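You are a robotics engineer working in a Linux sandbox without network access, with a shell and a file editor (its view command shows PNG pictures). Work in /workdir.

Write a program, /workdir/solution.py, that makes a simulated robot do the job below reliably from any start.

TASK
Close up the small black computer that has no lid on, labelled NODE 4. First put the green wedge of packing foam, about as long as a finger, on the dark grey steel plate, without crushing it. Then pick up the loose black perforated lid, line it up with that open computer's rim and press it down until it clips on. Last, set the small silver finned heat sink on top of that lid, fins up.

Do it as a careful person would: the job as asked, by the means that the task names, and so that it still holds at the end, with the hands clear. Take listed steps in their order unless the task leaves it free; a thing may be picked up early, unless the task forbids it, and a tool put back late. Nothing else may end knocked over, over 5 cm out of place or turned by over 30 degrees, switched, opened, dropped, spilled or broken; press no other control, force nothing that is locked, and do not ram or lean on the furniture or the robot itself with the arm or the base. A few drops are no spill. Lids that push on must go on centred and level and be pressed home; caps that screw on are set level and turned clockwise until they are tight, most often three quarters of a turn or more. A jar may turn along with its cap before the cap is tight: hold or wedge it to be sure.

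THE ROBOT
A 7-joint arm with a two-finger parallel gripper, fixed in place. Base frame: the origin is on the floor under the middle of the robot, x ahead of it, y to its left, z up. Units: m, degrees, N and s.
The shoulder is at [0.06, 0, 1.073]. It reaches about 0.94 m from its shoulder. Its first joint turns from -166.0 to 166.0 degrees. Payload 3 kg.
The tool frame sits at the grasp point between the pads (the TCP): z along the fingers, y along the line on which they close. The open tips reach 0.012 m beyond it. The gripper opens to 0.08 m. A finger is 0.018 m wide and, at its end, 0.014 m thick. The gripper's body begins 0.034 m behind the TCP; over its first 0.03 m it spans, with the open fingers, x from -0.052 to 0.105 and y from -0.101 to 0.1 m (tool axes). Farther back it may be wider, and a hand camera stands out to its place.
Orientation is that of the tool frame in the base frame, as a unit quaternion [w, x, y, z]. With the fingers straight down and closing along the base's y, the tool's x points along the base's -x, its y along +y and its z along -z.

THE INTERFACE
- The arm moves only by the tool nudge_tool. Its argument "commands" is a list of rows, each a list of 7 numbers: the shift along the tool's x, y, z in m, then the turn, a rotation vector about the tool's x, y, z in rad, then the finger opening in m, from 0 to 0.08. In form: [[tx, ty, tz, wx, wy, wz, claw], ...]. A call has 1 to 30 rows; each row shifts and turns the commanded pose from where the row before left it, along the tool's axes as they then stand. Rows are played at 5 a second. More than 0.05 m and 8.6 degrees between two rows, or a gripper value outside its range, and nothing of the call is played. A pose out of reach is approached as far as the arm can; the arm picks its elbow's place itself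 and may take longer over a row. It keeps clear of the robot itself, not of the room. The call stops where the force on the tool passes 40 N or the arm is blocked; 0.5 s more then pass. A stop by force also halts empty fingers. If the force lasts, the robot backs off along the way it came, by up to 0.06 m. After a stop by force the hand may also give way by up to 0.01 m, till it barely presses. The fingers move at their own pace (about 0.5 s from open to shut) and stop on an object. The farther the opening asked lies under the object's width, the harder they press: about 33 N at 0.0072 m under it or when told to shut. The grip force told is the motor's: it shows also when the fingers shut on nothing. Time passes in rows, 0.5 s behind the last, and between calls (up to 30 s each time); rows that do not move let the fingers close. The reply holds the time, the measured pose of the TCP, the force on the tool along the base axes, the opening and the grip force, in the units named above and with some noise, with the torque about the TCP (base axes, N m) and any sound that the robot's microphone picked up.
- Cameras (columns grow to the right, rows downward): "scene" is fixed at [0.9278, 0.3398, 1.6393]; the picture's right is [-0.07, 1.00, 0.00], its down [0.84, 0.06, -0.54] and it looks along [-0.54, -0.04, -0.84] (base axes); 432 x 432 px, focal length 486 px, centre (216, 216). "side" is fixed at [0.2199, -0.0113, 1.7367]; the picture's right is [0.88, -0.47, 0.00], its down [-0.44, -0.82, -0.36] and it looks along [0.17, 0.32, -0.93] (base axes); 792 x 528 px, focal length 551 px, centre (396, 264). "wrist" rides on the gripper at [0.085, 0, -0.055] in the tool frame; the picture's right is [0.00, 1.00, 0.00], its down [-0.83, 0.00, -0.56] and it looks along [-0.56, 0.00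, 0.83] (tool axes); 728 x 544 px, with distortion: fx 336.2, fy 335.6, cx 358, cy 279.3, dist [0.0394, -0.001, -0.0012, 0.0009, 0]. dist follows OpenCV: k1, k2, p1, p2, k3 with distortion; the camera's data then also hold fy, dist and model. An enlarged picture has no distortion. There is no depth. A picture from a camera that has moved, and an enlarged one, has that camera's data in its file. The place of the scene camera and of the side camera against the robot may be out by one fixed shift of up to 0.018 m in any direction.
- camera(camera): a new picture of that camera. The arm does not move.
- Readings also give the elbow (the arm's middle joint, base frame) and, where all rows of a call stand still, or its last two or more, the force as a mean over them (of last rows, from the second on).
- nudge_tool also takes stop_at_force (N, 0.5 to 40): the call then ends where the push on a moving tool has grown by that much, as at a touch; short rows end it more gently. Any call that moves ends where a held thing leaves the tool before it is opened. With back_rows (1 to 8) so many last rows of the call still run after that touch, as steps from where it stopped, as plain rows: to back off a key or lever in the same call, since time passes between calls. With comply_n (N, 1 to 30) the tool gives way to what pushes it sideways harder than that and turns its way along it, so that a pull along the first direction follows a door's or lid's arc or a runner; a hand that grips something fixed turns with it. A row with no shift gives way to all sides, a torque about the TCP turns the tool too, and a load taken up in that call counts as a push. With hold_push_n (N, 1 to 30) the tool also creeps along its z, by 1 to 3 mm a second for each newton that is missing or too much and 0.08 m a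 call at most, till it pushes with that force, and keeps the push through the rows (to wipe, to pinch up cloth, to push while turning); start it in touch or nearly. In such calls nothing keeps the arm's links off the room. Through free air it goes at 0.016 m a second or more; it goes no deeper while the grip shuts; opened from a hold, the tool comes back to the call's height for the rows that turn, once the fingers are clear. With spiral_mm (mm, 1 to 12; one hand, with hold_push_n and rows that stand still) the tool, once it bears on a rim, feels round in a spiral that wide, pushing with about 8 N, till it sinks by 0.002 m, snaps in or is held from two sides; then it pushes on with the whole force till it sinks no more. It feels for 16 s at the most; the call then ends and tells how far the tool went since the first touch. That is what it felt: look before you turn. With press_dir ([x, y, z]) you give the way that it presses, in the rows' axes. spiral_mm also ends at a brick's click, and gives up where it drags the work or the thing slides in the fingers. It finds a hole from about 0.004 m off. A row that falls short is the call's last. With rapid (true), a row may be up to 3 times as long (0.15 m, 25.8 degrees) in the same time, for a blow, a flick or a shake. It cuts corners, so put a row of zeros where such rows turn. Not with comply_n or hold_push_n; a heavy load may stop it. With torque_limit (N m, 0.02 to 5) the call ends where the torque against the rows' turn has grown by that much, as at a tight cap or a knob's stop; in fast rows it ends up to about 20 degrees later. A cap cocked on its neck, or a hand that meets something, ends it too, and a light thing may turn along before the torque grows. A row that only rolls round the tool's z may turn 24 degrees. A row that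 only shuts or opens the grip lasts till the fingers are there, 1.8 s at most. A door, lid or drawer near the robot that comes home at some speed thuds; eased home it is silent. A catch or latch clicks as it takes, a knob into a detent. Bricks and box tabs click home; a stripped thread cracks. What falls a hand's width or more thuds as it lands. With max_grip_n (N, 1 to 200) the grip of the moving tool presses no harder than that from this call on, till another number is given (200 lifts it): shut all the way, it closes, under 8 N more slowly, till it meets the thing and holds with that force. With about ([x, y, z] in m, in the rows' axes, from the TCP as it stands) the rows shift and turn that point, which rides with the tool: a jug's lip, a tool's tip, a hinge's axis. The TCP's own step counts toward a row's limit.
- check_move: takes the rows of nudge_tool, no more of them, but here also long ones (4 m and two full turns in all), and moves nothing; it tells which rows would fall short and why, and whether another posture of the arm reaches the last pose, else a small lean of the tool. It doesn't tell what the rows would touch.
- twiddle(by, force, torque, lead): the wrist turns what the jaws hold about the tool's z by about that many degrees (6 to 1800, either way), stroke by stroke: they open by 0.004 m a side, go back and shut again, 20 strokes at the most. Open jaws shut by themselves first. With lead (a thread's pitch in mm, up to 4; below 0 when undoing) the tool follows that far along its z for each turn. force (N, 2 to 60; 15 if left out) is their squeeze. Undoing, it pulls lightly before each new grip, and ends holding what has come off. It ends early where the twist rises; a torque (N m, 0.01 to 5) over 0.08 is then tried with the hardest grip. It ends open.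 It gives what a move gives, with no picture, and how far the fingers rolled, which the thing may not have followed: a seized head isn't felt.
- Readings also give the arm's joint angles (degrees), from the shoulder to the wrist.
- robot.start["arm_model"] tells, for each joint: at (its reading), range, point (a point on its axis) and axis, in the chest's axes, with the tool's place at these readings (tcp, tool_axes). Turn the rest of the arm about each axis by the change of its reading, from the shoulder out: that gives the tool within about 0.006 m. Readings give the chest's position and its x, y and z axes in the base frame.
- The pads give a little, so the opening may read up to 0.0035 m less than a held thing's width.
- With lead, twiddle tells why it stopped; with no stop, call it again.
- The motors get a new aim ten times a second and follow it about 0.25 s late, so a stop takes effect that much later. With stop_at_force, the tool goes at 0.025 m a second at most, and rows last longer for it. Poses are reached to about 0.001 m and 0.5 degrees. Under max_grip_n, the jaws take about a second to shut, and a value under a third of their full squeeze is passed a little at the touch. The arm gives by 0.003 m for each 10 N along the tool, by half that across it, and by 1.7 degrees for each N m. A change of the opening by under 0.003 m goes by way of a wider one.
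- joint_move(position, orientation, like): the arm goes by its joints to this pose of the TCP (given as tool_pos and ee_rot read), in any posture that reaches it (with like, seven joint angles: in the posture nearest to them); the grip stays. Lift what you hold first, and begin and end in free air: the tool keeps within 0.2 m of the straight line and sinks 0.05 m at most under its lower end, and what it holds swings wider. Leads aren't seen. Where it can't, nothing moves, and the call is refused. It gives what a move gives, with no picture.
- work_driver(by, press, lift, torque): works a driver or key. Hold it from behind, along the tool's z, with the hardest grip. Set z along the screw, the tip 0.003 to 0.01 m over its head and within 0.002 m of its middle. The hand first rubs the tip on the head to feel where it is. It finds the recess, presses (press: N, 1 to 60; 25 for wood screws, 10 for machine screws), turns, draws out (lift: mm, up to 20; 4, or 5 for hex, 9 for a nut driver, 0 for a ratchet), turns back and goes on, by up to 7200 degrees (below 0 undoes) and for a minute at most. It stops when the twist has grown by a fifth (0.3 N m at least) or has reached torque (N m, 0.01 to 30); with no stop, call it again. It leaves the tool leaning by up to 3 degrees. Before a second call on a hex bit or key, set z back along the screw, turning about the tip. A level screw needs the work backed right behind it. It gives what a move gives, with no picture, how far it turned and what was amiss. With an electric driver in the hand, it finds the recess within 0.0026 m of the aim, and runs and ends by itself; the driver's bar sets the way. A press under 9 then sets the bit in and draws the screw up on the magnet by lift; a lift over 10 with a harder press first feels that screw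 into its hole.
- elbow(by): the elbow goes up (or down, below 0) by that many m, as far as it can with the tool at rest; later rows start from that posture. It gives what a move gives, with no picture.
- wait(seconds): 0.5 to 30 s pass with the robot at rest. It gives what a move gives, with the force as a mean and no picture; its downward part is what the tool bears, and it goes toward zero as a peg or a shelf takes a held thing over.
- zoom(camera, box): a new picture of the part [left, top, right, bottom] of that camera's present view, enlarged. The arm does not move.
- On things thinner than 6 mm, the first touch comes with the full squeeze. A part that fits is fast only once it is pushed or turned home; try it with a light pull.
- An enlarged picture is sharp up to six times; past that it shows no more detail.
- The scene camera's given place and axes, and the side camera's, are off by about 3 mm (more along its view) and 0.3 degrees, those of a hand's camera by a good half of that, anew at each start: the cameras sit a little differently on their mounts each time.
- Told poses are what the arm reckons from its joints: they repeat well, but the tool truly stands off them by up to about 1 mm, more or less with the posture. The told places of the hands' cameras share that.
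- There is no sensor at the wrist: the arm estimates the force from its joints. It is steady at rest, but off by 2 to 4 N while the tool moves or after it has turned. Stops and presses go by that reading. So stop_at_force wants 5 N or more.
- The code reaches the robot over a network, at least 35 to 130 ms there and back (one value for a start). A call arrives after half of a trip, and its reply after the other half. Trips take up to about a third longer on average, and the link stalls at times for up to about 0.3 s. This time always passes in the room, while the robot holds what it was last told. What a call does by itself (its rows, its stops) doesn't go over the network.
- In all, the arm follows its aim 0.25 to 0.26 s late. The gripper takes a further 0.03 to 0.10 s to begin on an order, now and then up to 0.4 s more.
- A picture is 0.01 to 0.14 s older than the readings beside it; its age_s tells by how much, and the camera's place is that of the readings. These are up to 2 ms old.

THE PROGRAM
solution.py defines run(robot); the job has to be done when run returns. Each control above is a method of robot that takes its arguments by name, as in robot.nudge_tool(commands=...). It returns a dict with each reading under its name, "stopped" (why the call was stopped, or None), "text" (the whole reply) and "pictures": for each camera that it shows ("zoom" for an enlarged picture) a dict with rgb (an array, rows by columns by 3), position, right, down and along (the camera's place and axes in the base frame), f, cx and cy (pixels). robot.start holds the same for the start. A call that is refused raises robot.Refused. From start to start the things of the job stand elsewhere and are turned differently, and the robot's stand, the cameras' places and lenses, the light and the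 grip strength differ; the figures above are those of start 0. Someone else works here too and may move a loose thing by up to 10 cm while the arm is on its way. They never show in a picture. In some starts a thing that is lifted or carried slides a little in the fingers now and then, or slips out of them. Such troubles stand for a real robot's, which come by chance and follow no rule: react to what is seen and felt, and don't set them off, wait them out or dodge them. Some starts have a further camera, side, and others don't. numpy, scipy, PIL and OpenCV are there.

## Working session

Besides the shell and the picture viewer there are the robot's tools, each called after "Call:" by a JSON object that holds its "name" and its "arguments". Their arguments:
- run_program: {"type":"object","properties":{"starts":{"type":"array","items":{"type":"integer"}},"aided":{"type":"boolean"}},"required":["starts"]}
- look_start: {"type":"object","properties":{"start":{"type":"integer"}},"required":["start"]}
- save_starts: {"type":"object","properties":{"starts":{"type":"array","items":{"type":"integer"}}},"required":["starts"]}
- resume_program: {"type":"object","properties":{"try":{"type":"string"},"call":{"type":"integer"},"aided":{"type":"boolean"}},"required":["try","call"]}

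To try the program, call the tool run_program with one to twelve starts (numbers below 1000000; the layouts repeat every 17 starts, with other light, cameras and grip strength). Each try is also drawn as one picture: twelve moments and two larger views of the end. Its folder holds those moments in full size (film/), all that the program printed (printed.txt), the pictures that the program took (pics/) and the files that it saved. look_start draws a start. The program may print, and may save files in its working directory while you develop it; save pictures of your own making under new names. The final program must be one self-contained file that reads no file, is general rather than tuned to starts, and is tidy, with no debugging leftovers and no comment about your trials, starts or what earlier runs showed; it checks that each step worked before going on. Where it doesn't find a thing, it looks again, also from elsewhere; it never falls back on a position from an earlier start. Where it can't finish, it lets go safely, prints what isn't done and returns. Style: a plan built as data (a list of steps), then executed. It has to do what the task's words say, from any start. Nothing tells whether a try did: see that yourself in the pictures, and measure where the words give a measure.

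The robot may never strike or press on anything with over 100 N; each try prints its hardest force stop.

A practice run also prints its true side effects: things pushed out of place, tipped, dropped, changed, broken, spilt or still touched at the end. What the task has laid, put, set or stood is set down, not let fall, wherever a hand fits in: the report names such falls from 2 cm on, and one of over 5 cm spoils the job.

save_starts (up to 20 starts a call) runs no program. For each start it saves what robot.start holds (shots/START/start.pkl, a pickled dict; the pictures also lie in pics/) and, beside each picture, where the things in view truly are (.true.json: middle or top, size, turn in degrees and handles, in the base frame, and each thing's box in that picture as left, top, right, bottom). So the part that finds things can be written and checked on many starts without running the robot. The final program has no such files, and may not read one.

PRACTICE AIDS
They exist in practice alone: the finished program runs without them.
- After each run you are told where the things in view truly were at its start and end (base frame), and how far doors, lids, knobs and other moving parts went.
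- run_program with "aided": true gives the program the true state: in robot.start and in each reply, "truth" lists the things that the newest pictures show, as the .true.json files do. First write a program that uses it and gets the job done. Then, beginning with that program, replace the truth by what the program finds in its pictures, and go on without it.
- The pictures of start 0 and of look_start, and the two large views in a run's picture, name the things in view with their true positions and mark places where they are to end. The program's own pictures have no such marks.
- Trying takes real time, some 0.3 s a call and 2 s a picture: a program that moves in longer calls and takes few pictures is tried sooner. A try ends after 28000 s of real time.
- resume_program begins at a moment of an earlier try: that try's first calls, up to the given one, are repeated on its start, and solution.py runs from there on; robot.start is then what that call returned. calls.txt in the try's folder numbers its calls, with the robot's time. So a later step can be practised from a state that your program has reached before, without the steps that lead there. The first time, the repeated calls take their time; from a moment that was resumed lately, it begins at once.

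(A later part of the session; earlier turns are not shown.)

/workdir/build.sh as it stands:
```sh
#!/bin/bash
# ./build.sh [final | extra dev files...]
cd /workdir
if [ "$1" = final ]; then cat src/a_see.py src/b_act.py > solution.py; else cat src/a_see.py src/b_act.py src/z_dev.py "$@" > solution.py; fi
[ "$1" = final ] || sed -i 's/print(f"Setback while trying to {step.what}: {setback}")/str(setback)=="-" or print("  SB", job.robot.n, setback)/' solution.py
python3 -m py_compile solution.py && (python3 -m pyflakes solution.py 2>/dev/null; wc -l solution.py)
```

Call:
{"name": "run_program", "arguments": {"starts": [801,802,803,804,805,806,807,808,809,810,811,812]}}

```text
start 801: the program ran to its end; ended at 152 s after 110 calls; force stops 0; side effects: none; picture: runs/080_start801/film.png
truly, at the start (base frame, m): foam wedge middle [0.746, 0.34, 0.835], turned -91.0 degrees; steel plate middle [0.359, -0.049, 0.782], turned -48.0 degrees; studded computer middle [0.76, 0.333, 0.817], turned 87.0 degrees; heat sink middle [0.5, 0.204, 0.785], turned 157.0 degrees; black computer lid middle [0.48, 0.3, 0.782], turned -90.0 degrees
truly, at the end (base frame, m): foam wedge middle [0.363, -0.057, 0.794], turned 137.0 degrees; steel plate middle [0.359, -0.049, 0.782], turned -48.0 degrees; studded computer middle [0.761, 0.333, 0.817], turned 87.0 degrees; heat sink middle [0.762, 0.332, 0.838], turned 177.0 degrees; black computer lid middle [0.761, 0.333, 0.831], turned -93.0 degrees; router power plug middle [0.723, 0.41, 0.813], turned -92.0 degrees; node 4 power button middle [0.74, 0.287, 0.82], slid to -0.0 (shut 0.0, open 0.001); memory card middle [0.759, 0.291, 0.809], turned 177.0 degrees; router reset button middle [0.769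, 0.397, 0.819], slid to -0.0 (shut 0.0, open 0.001); mini router middle [0.762, 0.427, 0.817], turned -92.0 degrees; node 3 power button middle [0.75, 0.468, 0.82], slid to -0.0 (shut 0.0, open 0.001); adapter lead plug middle [0.802, 0.297, 0.813], turned 87.0 degrees; black computer lid middle [0.771, 0.515, 0.831], turned 88.0 degrees; studded computer middle [0.771, 0.515, 0.817], turned 88.0 degrees; adapter lead plug middle [0.839, 0.387, 0.813], turned -92.0 degrees; adapter lead plug middle [0.812, 0.479, 0.813], turned 88.0 degrees
truly, parts that move: node 2 cooling fan turns from 0 (shut) to 360 (open) degrees: -0 at the start, -0 to -0 on the way, -0 at the end; node 4 power button slides from 0 (shut) to 1 (open) mm: -0 at the start, -0 to -0 on the way, -0 at the end; router reset button slides from 0 (shut) to 1 (open) mm: -0 at the start, -0 to -0 on the way, -0 at the end; node 3 power button slides from 0 (shut) to 1 (open) mm: -0 at the start, -0 to -0 on the way, -0 at the end
Done: the wedge is on the plate, the lid is clipped on and the heat sink stands on it.

start 802: the program ran to its end; ended at 148 s after 112 calls; force stops 0; side effects: none; picture: runs/080_start802/film.png
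truly, at the start (base frame, m): foam wedge middle [0.746, 0.34, 0.835], turned -91.0 degrees; steel plate middle [0.668, -0.116, 0.782], turned -106.0 degrees; studded computer middle [0.76, 0.333, 0.817], turned 87.0 degrees; heat sink middle [0.544, 0.454, 0.785], turned -164.0 degrees; black computer lid middle [0.48, 0.3, 0.782], turned -90.0 degrees; router power plug middle [0.722, 0.409, 0.813], turned -92.0 degrees
truly, at the end (base frame, m): foam wedge middle [0.677, -0.111, 0.794], turned -125.0 degrees; steel plate middle [0.668, -0.116, 0.782], turned -106.0 degrees; studded computer middle [0.761, 0.333, 0.817], turned 87.0 degrees; heat sink middle [0.762, 0.333, 0.838], turned 177.0 degrees; black computer lid middle [0.761, 0.333, 0.831], turned -93.0 degrees; router power plug middle [0.723, 0.41, 0.813], turned -92.0 degrees; node 4 power button middle [0.74, 0.286, 0.82], slid to -0.0 (shut 0.0, open 0.001); memory card middle [0.76, 0.291, 0.809], turned 177.0 degrees; router reset button middle [0.769, 0.397, 0.819], slid to -0.0 (shut 0.0, open 0.001); mini router middle [0.762, 0.427, 0.817], turned -92.0 degrees; node 3 power button middle [0.751, 0.468, 0.82], slid to -0.0 (shut 0.0, open 0.001); adapter lead plug middle [0.802, 0.297, 0.813], turned 87.0 degrees; black computer lid middle [0.771, 0.515, 0.831], turned 88.0 degrees; studded computer middle [0.771, 0.515, 0.817], turned 88.0 degrees; adapter lead plug middle [0.839, 0.387, 0.813], turned -92.0 degrees; adapter lead plug middle [0.812, 0.479, 0.813], turned 88.0 degrees
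truly, parts that move: node 4 power button slides from 0 (shut) to 1 (open) mm: -0 at the start, -0 to -0 on the way, -0 at the end; node 2 cooling fan turns from 0 (shut) to 360 (open) degrees: -0 at the start, -0 to -0 on the way, -0 at the end; router reset button slides from 0 (shut) to 1 (open) mm: -0 at the start, -0 to -0 on the way, -0 at the end; node 3 power button slides from 0 (shut) to 1 (open) mm: -0 at the start, -0 to -0 on the way, -0 at the end
Done: the wedge is on the plate, the lid is clipped on and the heat sink stands on it.

start 803: the program ran to its end; ended at 163 s after 114 calls; force stops 0; side effects: none; picture: runs/080_start803/film.png
truly, at the start (base frame, m): foam wedge middle [0.535, 0.591, 0.835], turned -46.0 degrees; steel plate middle [0.684, 0.171, 0.782], turned -30.0 degrees; studded computer middle [0.55, 0.596, 0.817], turned 132.0 degrees; heat sink middle [0.255, 0.701, 0.785], turned 111.0 degrees; black computer lid middle [0.375, 0.375, 0.782], turned -45.0 degrees
truly, at the end (base frame, m): foam wedge middle [0.688, 0.18, 0.794], turned -82.0 degrees; steel plate middle [0.684, 0.171, 0.782], turned -30.0 degrees; studded computer middle [0.55, 0.596, 0.817], turned 132.0 degrees; heat sink middle [0.552, 0.593, 0.838], turned -137.0 degrees; black computer lid middle [0.55, 0.596, 0.83], turned -48.0 degrees; router power plug middle [0.469, 0.624, 0.813], turned -47.0 degrees; node 4 power button middle [0.568, 0.548, 0.82], slid to -0.0 (shut 0.0, open 0.001); memory card middle [0.579, 0.565, 0.809], turned -138.0 degrees; router reset button middle [0.51, 0.647, 0.819], slid to -0.0 (shut 0.0, open 0.001); mini router middle [0.484, 0.664, 0.817], turned -47.0 degrees; node 3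 power button middle [0.447, 0.684, 0.82], slid to -0.0 (shut 0.0, open 0.001); adapter lead plug middle [0.605, 0.599, 0.813], turned 132.0 degrees; black computer lid middle [0.428, 0.732, 0.831], turned 133.0 degrees; studded computer middle [0.428, 0.732, 0.817], turned 133.0 degrees; adapter lead plug middle [0.567, 0.69, 0.813], turned -47.0 degrees; adapter lead plug middle [0.483, 0.736, 0.813], turned 133.0 degrees
truly, parts that move: node 3 power button slides from 0 (shut) to 1 (open) mm: -0 at the start, -0 to -0 on the way, -0 at the end; node 2 cooling fan turns from 0 (shut) to 360 (open) degrees: -0 at the start, -0 to -0 on the way, -0 at the end; node 4 power button slides from 0 (shut) to 1 (open) mm: -0 at the start, -0 to -0 on the way, -0 at the end; router reset button slides from 0 (shut) to 1 (open) mm: -0 at the start, -0 to -0 on the way, -0 at the end
Done: the wedge is on the plate, the lid is clipped on and the heat sink stands on it.

start 804: the program ran to its end; ended at 227 s after 152 calls; force stops 0; side effects: none; picture: runs/080_start804/film.png
truly, at the start (base frame, m): foam wedge middle [0.796, 0.14, 0.835], turned -91.0 degrees; steel plate middle [0.528, -0.33, 0.782], turned 46.0 degrees; studded computer middle [0.81, 0.133, 0.817], turned 87.0 degrees; heat sink middle [0.436, 0.379, 0.785], turned -73.0 degrees; black computer lid middle [0.53, 0.1, 0.782], turned -90.0 degrees
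truly, at the end (base frame, m): foam wedge middle [0.519, -0.336, 0.794], turned 54.0 degrees; steel plate middle [0.528, -0.33, 0.782], turned 46.0 degrees; studded computer middle [0.812, 0.133, 0.817], turned 88.0 degrees; heat sink middle [0.811, 0.128, 0.838], turned -3.0 degrees; black computer lid middle [0.812, 0.133, 0.831], turned -93.0 degrees; router power plug middle [0.773, 0.21, 0.813], turned -92.0 degrees; node 4 power button middle [0.791, 0.086, 0.82], slid to -0.0 (shut 0.0, open 0.001); memory card middle [0.811, 0.091, 0.809], turned 178.0 degrees; router reset button middle [0.819, 0.197, 0.819], slid to -0.0 (shut 0.0, open 0.001); mini router middle [0.812, 0.227, 0.817], turned -92.0 degrees; node 3 power button middle [0.8, 0.268, 0.82], slid to -0.0 (shut 0.0, open 0.001); adapter lead plug middle [0.853, 0.096, 0.813], turned 88.0 degrees; black computer lid middle [0.821, 0.315, 0.831], turned 88.0 degrees; studded computer middle [0.821, 0.315, 0.817], turned 88.0 degrees; adapter lead plug middle [0.889, 0.186, 0.813], turned -92.0 degrees; adapter lead plug middle [0.862, 0.279, 0.813], turned 88.0 degrees
truly, parts that move: node 2 cooling fan turns from 0 (shut) to 360 (open) degrees: -0 at the start, -0 to -0 on the way, -0 at the end; node 4 power button slides from 0 (shut) to 1 (open) mm: -0 at the start, -0 to -0 on the way, -0 at the end; router reset button slides from 0 (shut) to 1 (open) mm: -0 at the start, -0 to -0 on the way, -0 at the end; node 3 power button slides from 0 (shut) to 1 (open) mm: -0 at the start, -0 to -0 on the way, -0 at the end; power strip switch turns from -11 (shut) to 11 (open) degrees: -11 at the start, -11 to -11 on the way, -11 at the end
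Setback while trying to put the foam wedge on the steel plate: the fingers lost their hold on the foam wedge
Setback while trying to put the foam wedge on the steel plate: the fingers missed the foam wedge
Setback while trying to put the foam wedge on the steel plate: the foam wedge is not to be seen on the plate
Done: the wedge is on the plate, the lid is clipped on and the heat sink stands on it.

start 805: the program ran to its end; ended at 229 s after 127 calls; force stops 0; side effects: none; picture: runs/080_start805/film.png
truly, at the start (base frame, m): foam wedge middle [0.696, 0.34, 0.835], turned -91.0 degrees; steel plate middle [0.335, 0.125, 0.782], turned 120.0 degrees; studded computer middle [0.71, 0.333, 0.817], turned 87.0 degrees; heat sink middle [0.584, 0.537, 0.785], turned -51.0 degrees; black computer lid middle [0.43, 0.3, 0.782], turned -90.0 degrees
truly, at the end (base frame, m): steel plate middle [0.335, 0.125, 0.782], turned 120.0 degrees; studded computer middle [0.711, 0.333, 0.817], turned 87.0 degrees; heat sink middle [0.711, 0.331, 0.838], turned -2.0 degrees; black computer lid middle [0.711, 0.333, 0.831], turned -93.0 degrees; router power plug middle [0.673, 0.41, 0.813], turned -92.0 degrees; node 4 power button middle [0.69, 0.286, 0.82], slid to -0.0 (shut 0.0, open 0.001); memory card middle [0.709, 0.291, 0.809], turned 177.0 degrees; router reset button middle [0.719, 0.397, 0.819], slid to -0.0 (shut 0.0, open 0.001); mini router middle [0.712, 0.427, 0.817], turned -92.0 degrees; node 3 power button middle [0.7, 0.468, 0.82], slid to -0.0 (shut 0.0, open 0.001); adapter lead plug middle [0.752, 0.296, 0.813], turned 87.0 degrees; black computer lid middle [0.721, 0.515, 0.831], turned 88.0 degrees; studded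 computer middle [0.721, 0.515, 0.817], turned 88.0 degrees; adapter lead plug middle [0.789, 0.387, 0.813], turned -92.0 degrees; adapter lead plug middle [0.762, 0.479, 0.813], turned 88.0 degrees; clear computer lid middle [0.831, 0.363, 0.828], turned -92.0 degrees
truly, parts that move: node 2 cooling fan turns from 0 (shut) to 360 (open) degrees: -0 at the start, -0 to -0 on the way, -0 at the end; node 4 power button slides from 0 (shut) to 1 (open) mm: -0 at the start, -0 to -0 on the way, -0 at the end; router reset button slides from 0 (shut) to 1 (open) mm: -0 at the start, -0 to -0 on the way, -0 at the end; node 3 power button slides from 0 (shut) to 1 (open) mm: -0 at the start, -0 to -0 on the way, -0 at the end; power strip switch turns from -11 (shut) to 11 (open) degrees: -11 at the start, -11 to -11 on the way, -11 at the end; node 1 cooling fan turns from 0 (shut) to 360 (open) degrees: -0 at the start, -0 to -0 on the way, -0 at the end
Setback while trying to set the heat sink on the lid, fins up: the heat sink does not stay where it was seen
Setback while trying to set the heat sink on the lid, fins up: the heat sink does not stay where it was seen
Done: the wedge is on the plate, the lid is clipped on and the heat sink stands on it.

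start 806: the program ran to its end; ended at 136 s after 89 calls; force stops 1, the hardest at 40 N; side effects: none; picture: runs/080_start806/film.png
truly, at the start (base frame, m): foam wedge middle [0.21, 0.746, 0.835], turned -1.0 degrees; steel plate middle [0.532, 0.355, 0.782], turned 153.0 degrees; studded computer middle [0.217, 0.76, 0.817], turned 177.0 degrees; heat sink middle [0.177, 0.368, 0.785], turned -17.0 degrees; black computer lid middle [0.25, 0.48, 0.782], turned 0.0 degrees
truly, at the end (base frame, m): foam wedge middle [0.527, 0.362, 0.794], turned -36.0 degrees; steel plate middle [0.532, 0.355, 0.782], turned 153.0 degrees; studded computer middle [0.217, 0.761, 0.817], turned 177.0 degrees; heat sink middle [0.219, 0.763, 0.838], turned 87.0 degrees; black computer lid middle [0.217, 0.761, 0.831], turned -3.0 degrees; router power plug middle [0.141, 0.723, 0.813], turned -2.0 degrees; node 4 power button middle [0.264, 0.74, 0.82], slid to -0.0 (shut 0.0, open 0.001); memory card middle [0.259, 0.759, 0.809], turned -93.0 degrees; router reset button middle [0.153, 0.769, 0.819], slid to -0.0 (shut 0.0, open 0.001); mini router middle [0.123, 0.762, 0.817], turned -2.0 degrees; node 3 power button middle [0.082, 0.75, 0.82], slid to -0.0 (shut 0.0, open 0.001); adapter lead plug middle [0.253, 0.802, 0.813], turned 177.0 degrees; black computer lid middle [0.035, 0.771, 0.831], turned 178.0 degrees; studded computer middle [0.035, 0.771, 0.817], turned 178.0 degrees; adapter lead plug middle [0.164, 0.839, 0.813], turned -2.0 degrees; adapter lead plug middle [0.071, 0.812, 0.813], turned 178.0 degrees
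truly, parts that move: node 4 power button slides from 0 (shut) to 1 (open) mm: -0 at the start, -0 to -0 on the way, -0 at the end; node 2 cooling fan turns from 0 (shut) to 360 (open) degrees: -0 at the start, -0 to -0 on the way, -0 at the end; router reset button slides from 0 (shut) to 1 (open) mm: -0 at the start, -0 to -0 on the way, -0 at the end; node 3 power button slides from 0 (shut) to 1 (open) mm: -0 at the start, -0 to -0 on the way, -0 at the end
Done: the wedge is on the plate, the lid is clipped on and the heat sink stands on it.

start 807: the program ran to its end; ended at 141 s after 89 calls; force stops 0; side effects: none; picture: runs/080_start807/film.png
truly, at the start (base frame, m): foam wedge middle [0.39, -0.696, 0.835], turned 179.0 degrees; steel plate middle [0.151, -0.26, 0.782], turned -87.0 degrees; studded computer middle [0.383, -0.71, 0.817], turned -3.0 degrees; heat sink middle [0.289, -0.546, 0.785], turned -177.0 degrees; black computer lid middle [0.35, -0.43, 0.782], turned -180.0 degrees
truly, at the end (base frame, m): foam wedge middle [0.146, -0.265, 0.794], turned 77.0 degrees; steel plate middle [0.151, -0.26, 0.782], turned -86.0 degrees; studded computer middle [0.383, -0.711, 0.817], turned -3.0 degrees; heat sink middle [0.381, -0.711, 0.838], turned -93.0 degrees; black computer lid middle [0.383, -0.711, 0.83], turned 177.0 degrees; router power plug middle [0.46, -0.673, 0.813], turned 178.0 degrees; node 4 power button middle [0.336, -0.69, 0.82], slid to -0.0 (shut 0.0, open 0.001); memory card middle [0.341, -0.709, 0.809], turned 87.0 degrees; router reset button middle [0.447, -0.718, 0.819], slid to -0.0 (shut 0.0, open 0.001); mini router middle [0.477, -0.711, 0.817], turned 178.0 degrees;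 node 3 power button middle [0.518, -0.7, 0.82], slid to -0.0 (shut 0.0, open 0.001); foam crumb middle [0.202, -0.588, 0.781], turned 131.0 degrees; adapter lead plug middle [0.347, -0.752, 0.813], turned -3.0 degrees; black computer lid middle [0.565, -0.721, 0.831], turned -2.0 degrees; studded computer middle [0.565, -0.721, 0.817], turned -2.0 degrees; adapter lead plug middle [0.437, -0.789, 0.813], turned 178.0 degrees
truly, parts that move: node 3 power button slides from 0 (shut) to 1 (open) mm: -0 at the start, -0 to -0 on the way, -0 at the end; node 2 cooling fan turns from 0 (shut) to 360 (open) degrees: -0 at the start, -0 to -0 on the way, -0 at the end; router reset button slides from 0 (shut) to 1 (open) mm: -0 at the start, -0 to -0 on the way, -0 at the end; node 4 power button slides from 0 (shut) to 1 (open) mm: -0 at the start, -0 to -0 on the way, -0 at the end
Done: the wedge is on the plate, the lid is clipped on and the heat sink stands on it.

start 808: the program ran to its end; ended at 137 s after 89 calls; force stops 0; side effects: none; picture: runs/080_start808/film.png
truly, at the start (base frame, m): foam wedge middle [0.803, -0.252, 0.835], turned -136.0 degrees; steel plate middle [0.423, -0.208, 0.782], turned -110.0 degrees; studded computer middle [0.808, -0.267, 0.817], turned 42.0 degrees; heat sink middle [0.854, 0.146, 0.785], turned -64.0 degrees; black computer lid middle [0.587, -0.092, 0.782], turned -135.0 degrees
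truly, at the end (base frame, m): foam wedge middle [0.432, -0.211, 0.794], turned -169.0 degrees; steel plate middle [0.423, -0.208, 0.782], turned -110.0 degrees; studded computer middle [0.81, -0.267, 0.817], turned 42.0 degrees; heat sink middle [0.809, -0.267, 0.838], turned -47.0 degrees; black computer lid middle [0.809, -0.267, 0.83], turned -138.0 degrees; router power plug middle [0.836, -0.186, 0.813], turned -137.0 degrees; node 4 power button middle [0.762, -0.285, 0.82], slid to -0.0 (shut 0.0, open 0.001); memory card middle [0.779, -0.296, 0.809], turned 132.0 degrees; router reset button middle [0.859, -0.227, 0.819], slid to -0.0 (shut 0.0, open 0.001); mini router middle [0.876, -0.201, 0.817], turned -137.0 degrees; node 3 power button middle [0.897, -0.164, 0.82], slid to -0.0 (shut 0.0, open 0.001); adapter lead plug middle [0.813, -0.322, 0.813], turned 42.0 degrees; black computer lid middle [0.945, -0.145, 0.831], turned 43.0 degrees; studded computer middle [0.945, -0.145, 0.817], turned 43.0 degrees; adapter lead plug middle [0.902, -0.284, 0.813], turned -137.0 degrees; adapter lead plug middle [0.949, -0.2, 0.813], turned 43.0 degrees
truly, parts that move: node 2 cooling fan turns from 0 (shut) to 360 (open) degrees: -0 at the start, -0 to -0 on the way, -0 at the end; node 4 power button slides from 0 (shut) to 1 (open) mm: -0 at the start, -0 to -0 on the way, -0 at the end; router reset button slides from 0 (shut) to 1 (open) mm: -0 at the start, -0 to -0 on the way, -0 at the end; node 3 power button slides from 0 (shut) to 1 (open) mm: -0 at the start, -0 to -0 on the way, -0 at the end
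Done: the wedge is on the plate, the lid is clipped on and the heat sink stands on it.

start 809: the program ran to its end; ended at 134 s after 88 calls; force stops 0; side effects: none; picture: runs/080_start809/film.png
truly, at the start (base frame, m): foam wedge middle [0.696, 0.29, 0.835], turned -91.0 degrees; steel plate middle [0.424, -0.003, 0.782], turned 10.0 degrees; studded computer middle [0.71, 0.283, 0.817], turned 87.0 degrees; heat sink middle [0.394, 0.618, 0.785], turned 154.0 degrees; black computer lid middle [0.43, 0.25, 0.782], turned -90.0 degrees; router power plug middle [0.672, 0.36, 0.813], turned -92.0 degrees; mini router middle [0.711, 0.377, 0.817], turned -92.0 degrees; black computer lid middle [0.72, 0.465, 0.831], turned 88.0 degrees; studded computer middle [0.72, 0.465, 0.817], turned 88.0 degrees; adapter lead plug middle [0.751, 0.246, 0.813], turned 87.0 degrees
truly, at the end (base frame, m): foam wedge middle [0.434, -0.01, 0.794], turned -126.0 degrees; steel plate middle [0.424, -0.003, 0.782], turned 10.0 degrees; studded computer middle [0.711, 0.284, 0.817], turned 87.0 degrees; heat sink middle [0.713, 0.282, 0.839], turned 177.0 degrees; black computer lid middle [0.711, 0.283, 0.832], turned -93.0 degrees; router power plug middle [0.673, 0.36, 0.813], turned -92.0 degrees; node 4 power button middle [0.69, 0.237, 0.82], slid to -0.0 (shut 0.0, open 0.001); memory card middle [0.709, 0.241, 0.809], turned 177.0 degrees; router reset button middle [0.719, 0.347, 0.819], slid to -0.0 (shut 0.0, open 0.001); mini router middle [0.711, 0.377, 0.817], turned -92.0 degrees; node 3 power button middle [0.7, 0.418, 0.82], slid to -0.0 (shut 0.0, open 0.001); adapter lead plug middle [0.752, 0.247, 0.813], turned 87.0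 degrees; black computer lid middle [0.721, 0.465, 0.831], turned 88.0 degrees; studded computer middle [0.721, 0.465, 0.817], turned 88.0 degrees; adapter lead plug middle [0.789, 0.337, 0.813], turned -92.0 degrees; adapter lead plug middle [0.762, 0.429, 0.813], turned 88.0 degrees
truly, parts that move: node 3 power button slides from 0 (shut) to 1 (open) mm: -0 at the start, -0 to -0 on the way, -0 at the end; node 2 cooling fan turns from 0 (shut) to 360 (open) degrees: -0 at the start, -0 to -0 on the way, -0 at the end; node 4 power button slides from 0 (shut) to 1 (open) mm: -0 at the start, -0 to -0 on the way, -0 at the end; router reset button slides from 0 (shut) to 1 (open) mm: -0 at the start, -0 to -0 on the way, -0 at the end
Done: the wedge is on the plate, the lid is clipped on and the heat sink stands on it.

start 810: the program ran to its end; ended at 146 s after 117 calls; force stops 0; side effects: none; picture: runs/080_start810/film.png
truly, at the start (base frame, m): foam wedge middle [0.39, -0.696, 0.835], turned 179.0 degrees; steel plate middle [-0.004, -0.581, 0.782], turned -158.0 degrees; studded computer middle [0.383, -0.71, 0.817], turned -3.0 degrees; heat sink middle [0.282, -0.487, 0.785], turned 47.0 degrees; black computer lid middle [0.35, -0.43, 0.782], turned 180.0 degrees; foam crumb middle [0.202, -0.588, 0.781], turned 131.0 degrees; node 4 power button middle [0.336, -0.689, 0.82], slid to -0.0 (shut 0.0, open 0.001); memory card middle [0.341, -0.708, 0.809], turned 87.0 degrees; router power plug middle [0.459, -0.672, 0.813], turned 178.0 degrees; adapter lead plug middle [0.346, -0.751, 0.813], turned -3.0 degrees; mini router middle [0.477, -0.711, 0.817], turned 178.0 degrees; torn card scrap middle [0.145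, -0.758, 0.783], its own corners [[0.184, -0.752, 0.783], [0.14, -0.721, 0.791], [0.11, -0.769, 0.786], [0.153, -0.798, 0.784]], 100% lying open
truly, at the end (base frame, m): foam wedge middle [0.002, -0.587, 0.794], turned 145.0 degrees; steel plate middle [-0.004, -0.581, 0.782], turned -158.0 degrees; studded computer middle [0.383, -0.713, 0.817], turned -3.0 degrees; heat sink middle [0.379, -0.714, 0.838], turned 88.0 degrees; black computer lid middle [0.383, -0.713, 0.831], turned 177.0 degrees; router power plug middle [0.46, -0.673, 0.813], turned 178.0 degrees; node 4 power button middle [0.336, -0.692, 0.82], slid to -0.0 (shut 0.0, open 0.001); router reset button middle [0.447, -0.719, 0.819], slid to -0.0 (shut 0.0, open 0.001); memory card middle [0.341, -0.711, 0.809], turned 87.0 degrees; mini router middle [0.477, -0.712, 0.817], turned 178.0 degrees; node 3 power button middle [0.518, -0.701, 0.82], slid to -0.0 (shut 0.0, open 0.001); adapter lead plug middle [0.346, -0.754, 0.813], turned -3.0 degrees; black computer lid middle [0.565, -0.721, 0.831], turned -2.0 degrees; studded computer middle [0.565, -0.721, 0.817], turned -2.0 degrees; adapter lead plug middle [0.436, -0.789, 0.813], turned 178.0 degrees; adapter lead plug middle [0.529, -0.763, 0.813], turned -2.0 degrees
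truly, parts that move: node 4 power button slides from 0 (shut) to 1 (open) mm: -0 at the start, -0 to -0 on the way, -0 at the end; router reset button slides from 0 (shut) to 1 (open) mm: -0 at the start, -0 to -0 on the way, -0 at the end; node 3 power button slides from 0 (shut) to 1 (open) mm: -0 at the start, -0 to -0 on the way, -0 at the end; node 2 cooling fan turns from 0 (shut) to 360 (open) degrees: -0 at the start, -0 to -0 on the way, -0 at the end; test key slides from 0 (shut) to 2 (open) mm: -0 at the start, -0 to -0 on the way, -0 at the end
Setback while trying to set the heat sink on the lid, fins up: the computer is not to be seen with its lid flush
Done: the wedge is on the plate, the lid is clipped on and the heat sink stands on it.

start 811: the program ran to its end; ended at 143 s after 87 calls; force stops 0; side effects: none; picture: runs/080_start811/film.png
truly, at the start (base frame, m): foam wedge middle [0.31, 0.746, 0.835], turned -1.0 degrees; steel plate middle [0.51, 0.39, 0.782], turned 23.0 degrees; studded computer middle [0.317, 0.76, 0.817], turned 177.0 degrees; heat sink middle [0.18, 0.483, 0.785], turned -61.0 degrees; black computer lid middle [0.35, 0.48, 0.782], turned 0.0 degrees
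truly, at the end (base frame, m): foam wedge middle [0.506, 0.394, 0.794], turned -34.0 degrees; steel plate middle [0.51, 0.39, 0.782], turned 23.0 degrees; studded computer middle [0.317, 0.76, 0.817], turned 177.0 degrees; heat sink middle [0.318, 0.76, 0.838], turned -93.0 degrees; black computer lid middle [0.317, 0.76, 0.83], turned -3.0 degrees; router power plug middle [0.241, 0.722, 0.813], turned -2.0 degrees; node 4 power button middle [0.364, 0.739, 0.82], slid to -0.0 (shut 0.0, open 0.001); memory card middle [0.359, 0.758, 0.809], turned -93.0 degrees; router reset button middle [0.253, 0.768, 0.819], slid to -0.0 (shut 0.0, open 0.001); mini router middle [0.223, 0.761, 0.817], turned -2.0 degrees; node 3 power button middle [0.182, 0.75, 0.82], slid to -0.0 (shut 0.0, open 0.001); adapter lead plug middle [0.353, 0.801, 0.813], turned 177.0 degrees; black computer lid middle [0.135, 0.77, 0.831], turned 178.0 degrees; studded computer middle [0.135, 0.77, 0.817], turned 178.0 degrees; adapter lead plug middle [0.264, 0.839, 0.813], turned -2.0 degrees; adapter lead plug middle [0.171, 0.812, 0.813], turned 178.0 degrees
truly, parts that move: node 4 power button slides from 0 (shut) to 1 (open) mm: -0 at the start, -0 to -0 on the way, -0 at the end; node 2 cooling fan turns from 0 (shut) to 360 (open) degrees: -0 at the start, -0 to -0 on the way, -0 at the end; router reset button slides from 0 (shut) to 1 (open) mm: -0 at the start, -0 to -0 on the way, -0 at the end; node 3 power button slides from 0 (shut) to 1 (open) mm: -0 at the start, -0 to -0 on the way, -0 at the end
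Done: the wedge is on the plate, the lid is clipped on and the heat sink stands on it.

start 812: the program ran to its end; ended at 143 s after 91 calls; force stops 0; side effects: none; picture: runs/080_start812/film.png
truly, at the start (base frame, m): foam wedge middle [0.746, 0.34, 0.835], turned -91.0 degrees; steel plate middle [0.36, 0.045, 0.782], turned 139.0 degrees; studded computer middle [0.76, 0.333, 0.817], turned 87.0 degrees; heat sink middle [0.493, 0.588, 0.785], turned 90.0 degrees; black computer lid middle [0.48, 0.3, 0.782], turned -90.0 degrees
truly, at the end (base frame, m): foam wedge middle [0.364, 0.04, 0.794], turned 156.0 degrees; steel plate middle [0.36, 0.045, 0.782], turned 139.0 degrees; studded computer middle [0.759, 0.333, 0.817], turned 87.0 degrees; heat sink middle [0.76, 0.329, 0.838], turned -2.0 degrees; black computer lid middle [0.759, 0.333, 0.831], turned -93.0 degrees; router power plug middle [0.723, 0.41, 0.813], turned -92.0 degrees; node 4 power button middle [0.738, 0.286, 0.82], slid to -0.0 (shut 0.0, open 0.001); memory card middle [0.757, 0.291, 0.809], turned 177.0 degrees; router reset button middle [0.769, 0.397, 0.819], slid to -0.0 (shut 0.0, open 0.001); mini router middle [0.762, 0.427, 0.817], turned -92.0 degrees; node 3 power button middle [0.751, 0.468, 0.82], slid to -0.0 (shut 0.0, open 0.001); adapter lead plug middle [0.8, 0.296, 0.813], turned 87.0 degrees; black computer lid middle [0.771, 0.515, 0.831], turned 88.0 degrees; studded computer middle [0.771, 0.515, 0.817], turned 88.0 degrees; adapter lead plug middle [0.839, 0.387, 0.813], turned -92.0 degrees; adapter lead plug middle [0.812, 0.479, 0.813], turned 88.0 degrees
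truly, parts that move: node 2 cooling fan turns from 0 (shut) to 360 (open) degrees: -0 at the start, -0 to -0 on the way, -0 at the end; node 4 power button slides from 0 (shut) to 1 (open) mm: -0 at the start, -0 to -0 on the way, -0 at the end; router reset button slides from 0 (shut) to 1 (open) mm: -0 at the start, -0 to -0 on the way, -0 at the end; node 3 power button slides from 0 (shut) to 1 (open) mm: -0 at the start, -0 to -0 on the way, -0 at the end; power strip switch turns from -11 (shut) to 11 (open) degrees: -11 at the start, -11 to -11 on the way, -11 at the end
Done: the wedge is on the plate, the lid is clipped on and the heat sink stands on it.
```

View /workdir/runs/080_start805/film.png

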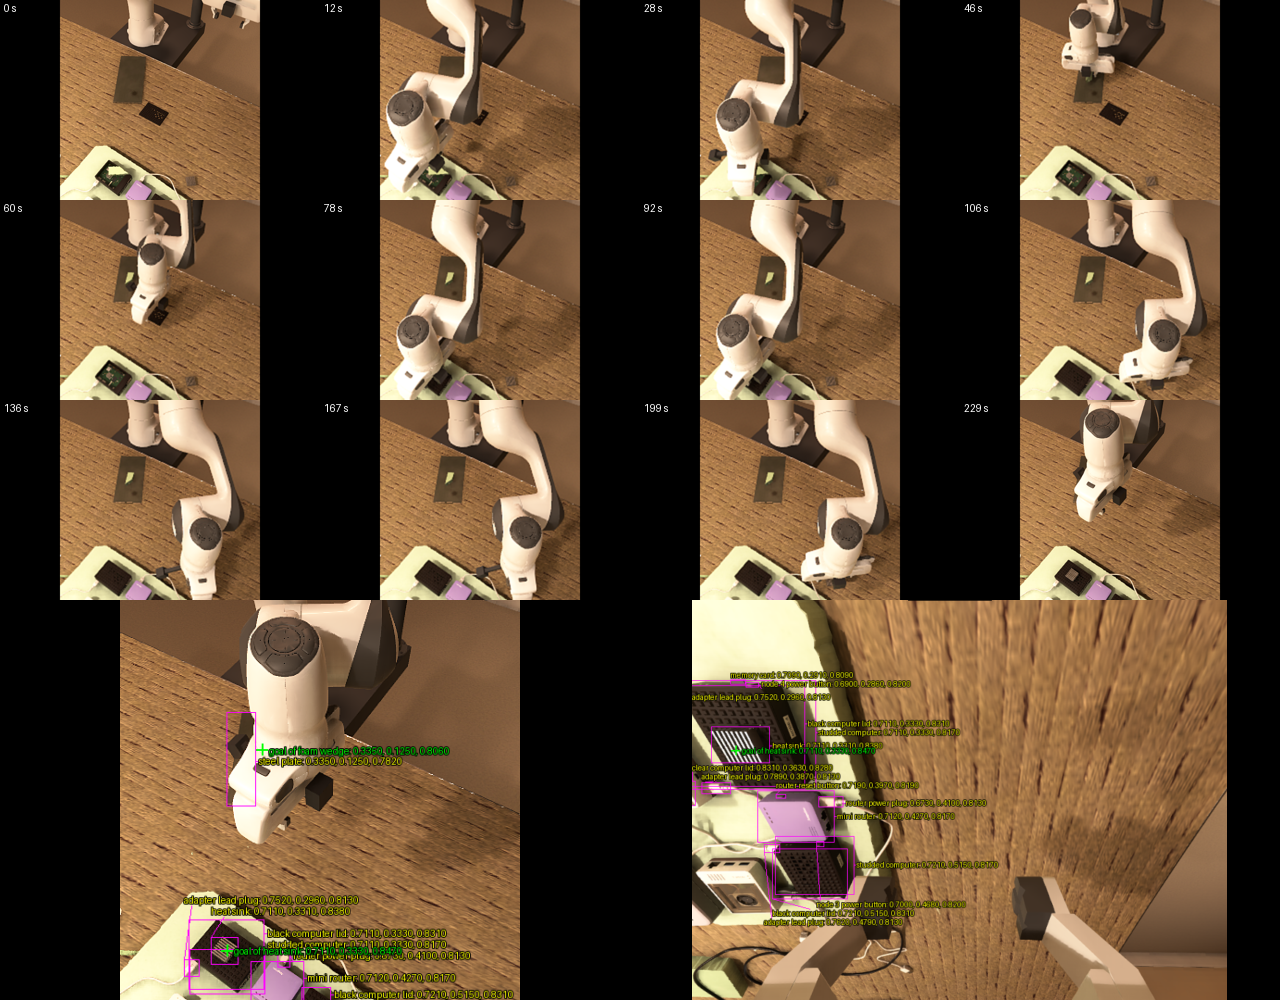

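```bash
cd /workdir && ls runs/080_start809 runs/080_start809/film runs/080_start805/pics; cut -c1-260 runs/080_start809/calls.txt | sed -n 35,75p
```

```text
runs/080_start805/pics:
000_scene.json
000_scene.png
000_side.json
000_side.png
000_wrist.json
000_wrist.png
002_wrist.json
002_wrist.png
005_wrist.json
005_wrist.png
006_scene.json
006_scene.png
008_wrist.json
008_wrist.png
011_wrist.json
011_wrist.png
013_wrist.json
013_wrist.png
014_scene.json
014_scene.png
015_side.json
015_side.png
017_wrist.json
017_wrist.png
020_wrist.json
020_wrist.png
022_wrist.json
022_wrist.png
035_wrist.json
035_wrist.png
043_wrist.json
043_wrist.png
044_scene.json
044_scene.png
046_wrist.json
046_wrist.png
049_wrist.json
049_wrist.png
057_wrist.json
057_wrist.png
061_wrist.json
061_wrist.png
062_wrist.json
062_wrist.png
081_wrist.json
081_wrist.png
082_scene.json
082_scene.png
083_zoom.json
083_zoom.png
084_zoom.json
084_zoom.png
086_wrist.json
086_wrist.png
089_wrist.json
089_wrist.png
091_wrist.json
091_wrist.png
094_wrist.json
094_wrist.png
096_wrist.json
096_wrist.png
099_wrist.json
099_wrist.png
101_wrist.json
101_wrist.png
106_wrist.json
106_wrist.png
109_wrist.json
109_wrist.png
111_wrist.json
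111_wrist.png
114_wrist.json
114_wrist.png
116_wrist.json
116_wrist.png
119_wrist.json
119_wrist.png
121_wrist.json
121_wrist.png
126_wrist.json
126_wrist.png
128_wrist.json
128_wrist.png
131_wrist.json
131_wrist.png
133_wrist.json
133_wrist.png
136_wrist.json
136_wrist.png
147_wrist.json
147_wrist.png
153_wrist.json
153_wrist.png

runs/080_start809:
calls.txt
film
film.png
pics
printed.txt
solution.py

runs/080_start809/film:
00_0s.png
01_12s.png
02_22s.png
03_33s.png
04_44s.png
05_54s.png
06_71s.png
07_83s.png
08_98s.png
09_106s.png
10_121s.png
11_134s.png
35 51.9 s camera
36 53.7 s camera
37 56.9 s nudge_tool
38 57.0 s camera
39 58.8 s nudge_tool
40 58.8 s camera
41 60.2 s nudge_tool
42 62.1 s nudge_tool
43 65.0 s nudge_tool
44 66.5 s nudge_tool
45 67.7 s nudge_tool
46 69.2 s nudge_tool
47 69.3 s camera
48 70.9 s nudge_tool
49 73.1 s nudge_tool
50 73.2 s camera
51 73.3 s camera
52 74.3 s nudge_tool
53 77.3 s nudge_tool
54 79.1 s nudge_tool
55 80.9 s nudge_tool
56 81.8 s nudge_tool
57 83.2 s nudge_tool
58 84.2 s nudge_tool
59 85.5 s nudge_tool
60 91.9 s nudge_tool
61 93.7 s nudge_tool
62 95.5 s nudge_tool
63 96.8 s nudge_tool
64 98.2 s nudge_tool
65 99.2 s nudge_tool
66 99.2 s camera
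67 99.6 s camera
68 100.0 s zoom
69 104.4 s nudge_tool
70 104.5 s camera
71 106.2 s nudge_tool
72 106.2 s camera
73 107.8 s nudge_tool
74 108.9 s nudge_tool
75 110.7 s nudge_tool
```

```bash
cd /workdir
cat dev/res.py; cat dev/rp.py; ls dev
```

```text
"""python3 dev/res.py RUN call first_step [extra.py...] : build solution.py for resume_program"""
import sys,json,pickle,subprocess,glob,numpy as np
run,call,step=sys.argv[1],int(sys.argv[2]),int(sys.argv[3]); d='/workdir/runs/'+run
J=pickle.load(open(d+'/job.pkl','rb')); P=[p for p in json.load(open(d+'/pics.json')) if p['n']<=call][-1]
side=bool(glob.glob(d+'/pics/*side.png'))
open('/tmp/res.py','w').write(f'''
def dev_setup(r):
    r.start["arm_model"]={{"point":[[0.06,0,0]]}}
    r.start["pictures"]={{c: r.r.camera(camera=c)["pictures"][c] for c in {['scene','wrist']+['side']*side}}}
_i0=Job.__init__
def _i1(s,r):
    _i0(s,r); s.bench={J['bench']}; s.case=Pose(np.array({J['case'][0].tolist()}),np.array({J['case'][1].tolist()})); s.middle=np.array({J['middle'].tolist()})
    s.mat=Mat.__new__(Mat); s.mat.outline=np.array({J['mat'].tolist()}); s.arm.lens_shift=np.array({P['lens']}); s.arm.cast={P['cast']}
    _P={P['S'].get('P')}
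    if _P: s.last_seen[PLATE.name]=Pose(np.array(_P[:3]),turn(_P[3]*UP))
    s.arm.opening=min(s.arm.width,0.08)
    _w=s.front()[:2]; s.mat.outline=cv2.convexHull(np.float32(s.mat.outline-np.outer(np.maximum((s.mat.outline-s.case.p[:2])@_w-0.076,0),_w)))[:,0]
    if 'dev_job' in globals(): dev_job(s)
Job.__init__=_i1
_S.update({{k:np.array(v) for k,v in {P['S']}.items()}})
PLAN=PLAN[{step}:]
''')
subprocess.run(['/workdir/build.sh','/tmp/res.py']+sys.argv[4:])
import sys,time,pickle,json,glob,os,types; sys.path[:0]=['/workdir/dev']
exec(compile(open('/workdir/src/a_see.py').read()+open('/workdir/src/b_act.py').read(),'sol','exec'))
from util import load
from PIL import Image
np.set_printoptions(precision=2,suppress=True,linewidth=200)
def replay(d,want=lambda p:True):
    d=glob.glob('/workdir/runs/'+d)[0]; P=json.load(open(d+'/pics.json'))
    F=[f for f in sorted(glob.glob(d+'/pics/*.png'),key=lambda f:(int(os.path.basename(f).split('_')[0]),f)) if not os.path.basename(f).startswith('000')]
    F=F[len(F)-len(P)-1:]
    for p,f in zip(P,F):
        p['file']=f; p['tool']=tool=Pose(np.array(p['p']),np.array(p['R'])); p['S']={k:np.array(x) for k,x in p['S'].items()}; p['cam']=f.split('_')[-1][:-4]; p['run']=os.path.basename(d)
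        if not want(p): continue
        v=View(load(f),tool.R@p['lens'] if p['cam']=='wrist' else 0).balance(p.get('cast',0) if p['cam']=='wrist' else 0)
        if p['cam']=='wrist':
            for s in (1,-1): v.hide(tool.place([[x*hx,s*(p['w']/2+y),z] for x in (1,-1) for hx,ys,z in ((0.0105,(-0.001,0.015),0.0135),(0.012,(-0.001,0.03),-0.036)) for y in ys]))
        yield p,v
def job_of(d):
    J=pickle.load(open(glob.glob('/workdir/runs/'+d)[0]+'/job.pkl','rb')); j=Job.__new__(Job); j.bench=J['bench']; j.case=Pose(*J['case']); j.middle=J['middle']
    j.mat=Mat.__new__(Mat); j.mat.outline=J['mat']; j.arm=Arm.__new__(Arm); j.arm.shoulder=np.array([.06,0,1.073]); j.arm.holding=None; j.last_seen={}; return j
def draw(v,p,items,c=None,size=(480,360),gamma=0.8):
    im=(255*(load(p['file'])['rgb']/255.)**gamma).astype(np.uint8)
    for th,q in items:
        if q is None: continue
        V=q.place(th.shape.vertices); n=len(V)//2
        for W,col in ((V[n:],(0,128,255)),(V[:n],(255,0,0))): cv2.polylines(im,[np.round(v.pixels(W)*8).astype(np.int32)],True,col,1,cv2.LINE_AA,3)
    if c is None: im=cv2.resize(im,size,interpolation=cv2.INTER_AREA)
    else: im=cv2.getRectSubPix(im,size,tuple(v.pixels(c)))
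    cv2.putText(im,'%s #%d'%(p['run'],p['n']),(3,12),0,0.45,(0,255,255)); return im
def sheet(tiles,n,f='a'):
    tiles=tiles+[tiles[0]*0]*(-len(tiles)%n); Image.fromarray(np.vstack([np.hstack(tiles[i:i+n]) for i in range(0,len(tiles),n)])).save('/workdir/pics/%s.png'%f)
def job_trim(r):
    j=job_of(r); d='/workdir/runs/'+r; P=json.load(open(d+'/pics.json')); j.case=Pose(*map(np.array,[p for p in P if p.get('case')][0]['case'])); way=j.front()
    b=np.maximum((j.mat.outline-j.case.p[:2])@way[:2]-0.076,0); j.mat.outline=cv2.convexHull(np.float32(j.mat.outline-np.outer(b,way[:2])))[:,0]; return j
def job_remat(r):
    j=job_trim(r); it=replay(r); wide=None
    for p,v in it:
        if 'measure_case' not in p['tag']:
            if wide is not None: break
            continue
        if p['cam']!='wrist': wide=v; W=[]
        elif wide is not None: W.append(v)
    g=min(spot(wide,CASE,j.bench+0.035,j.arm.can_reach,0.0),key=lambda e:apart(e[1].p,j.case.p))[1]
    j.mat=Mat(wide,g,j.case.p); j.mat.trim(W[-2],j.case,j.front()); return j
aided1.py
aided2.py
cal.pkl
core.py
e1.py
e2.py
e3.py
ed.py
final_066.py
final_080.py
fit_models.py
fl.py
gs.py
hold_lid.py
lg
lib0.py
mp.py
mp2.py
mw.py
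probe.py
probe_head.py
ps.py
res.py
roll.py
rp.py
sab_all.py
sab_lid.py
sab_nopress.py
sab_noside.py
sab_true.py
sab_wedge.py
seat.py
show.py
slips.py
solution_034.py
src_034
src_057
src_066
src_078
src_079
src_080
sum.py
t1.py
t2.py
t3.py
tol.py
u1.py
u2.py
u3.py
u4.py
u5.py
u6.py
u7.py
u8.py
u9.py
util.py
v1.py
v2.py
v3.py
v4.py
w1.py
zs.py
```

```bash
cd /workdir && ./build.sh
```

```text
1606 solution.py
```

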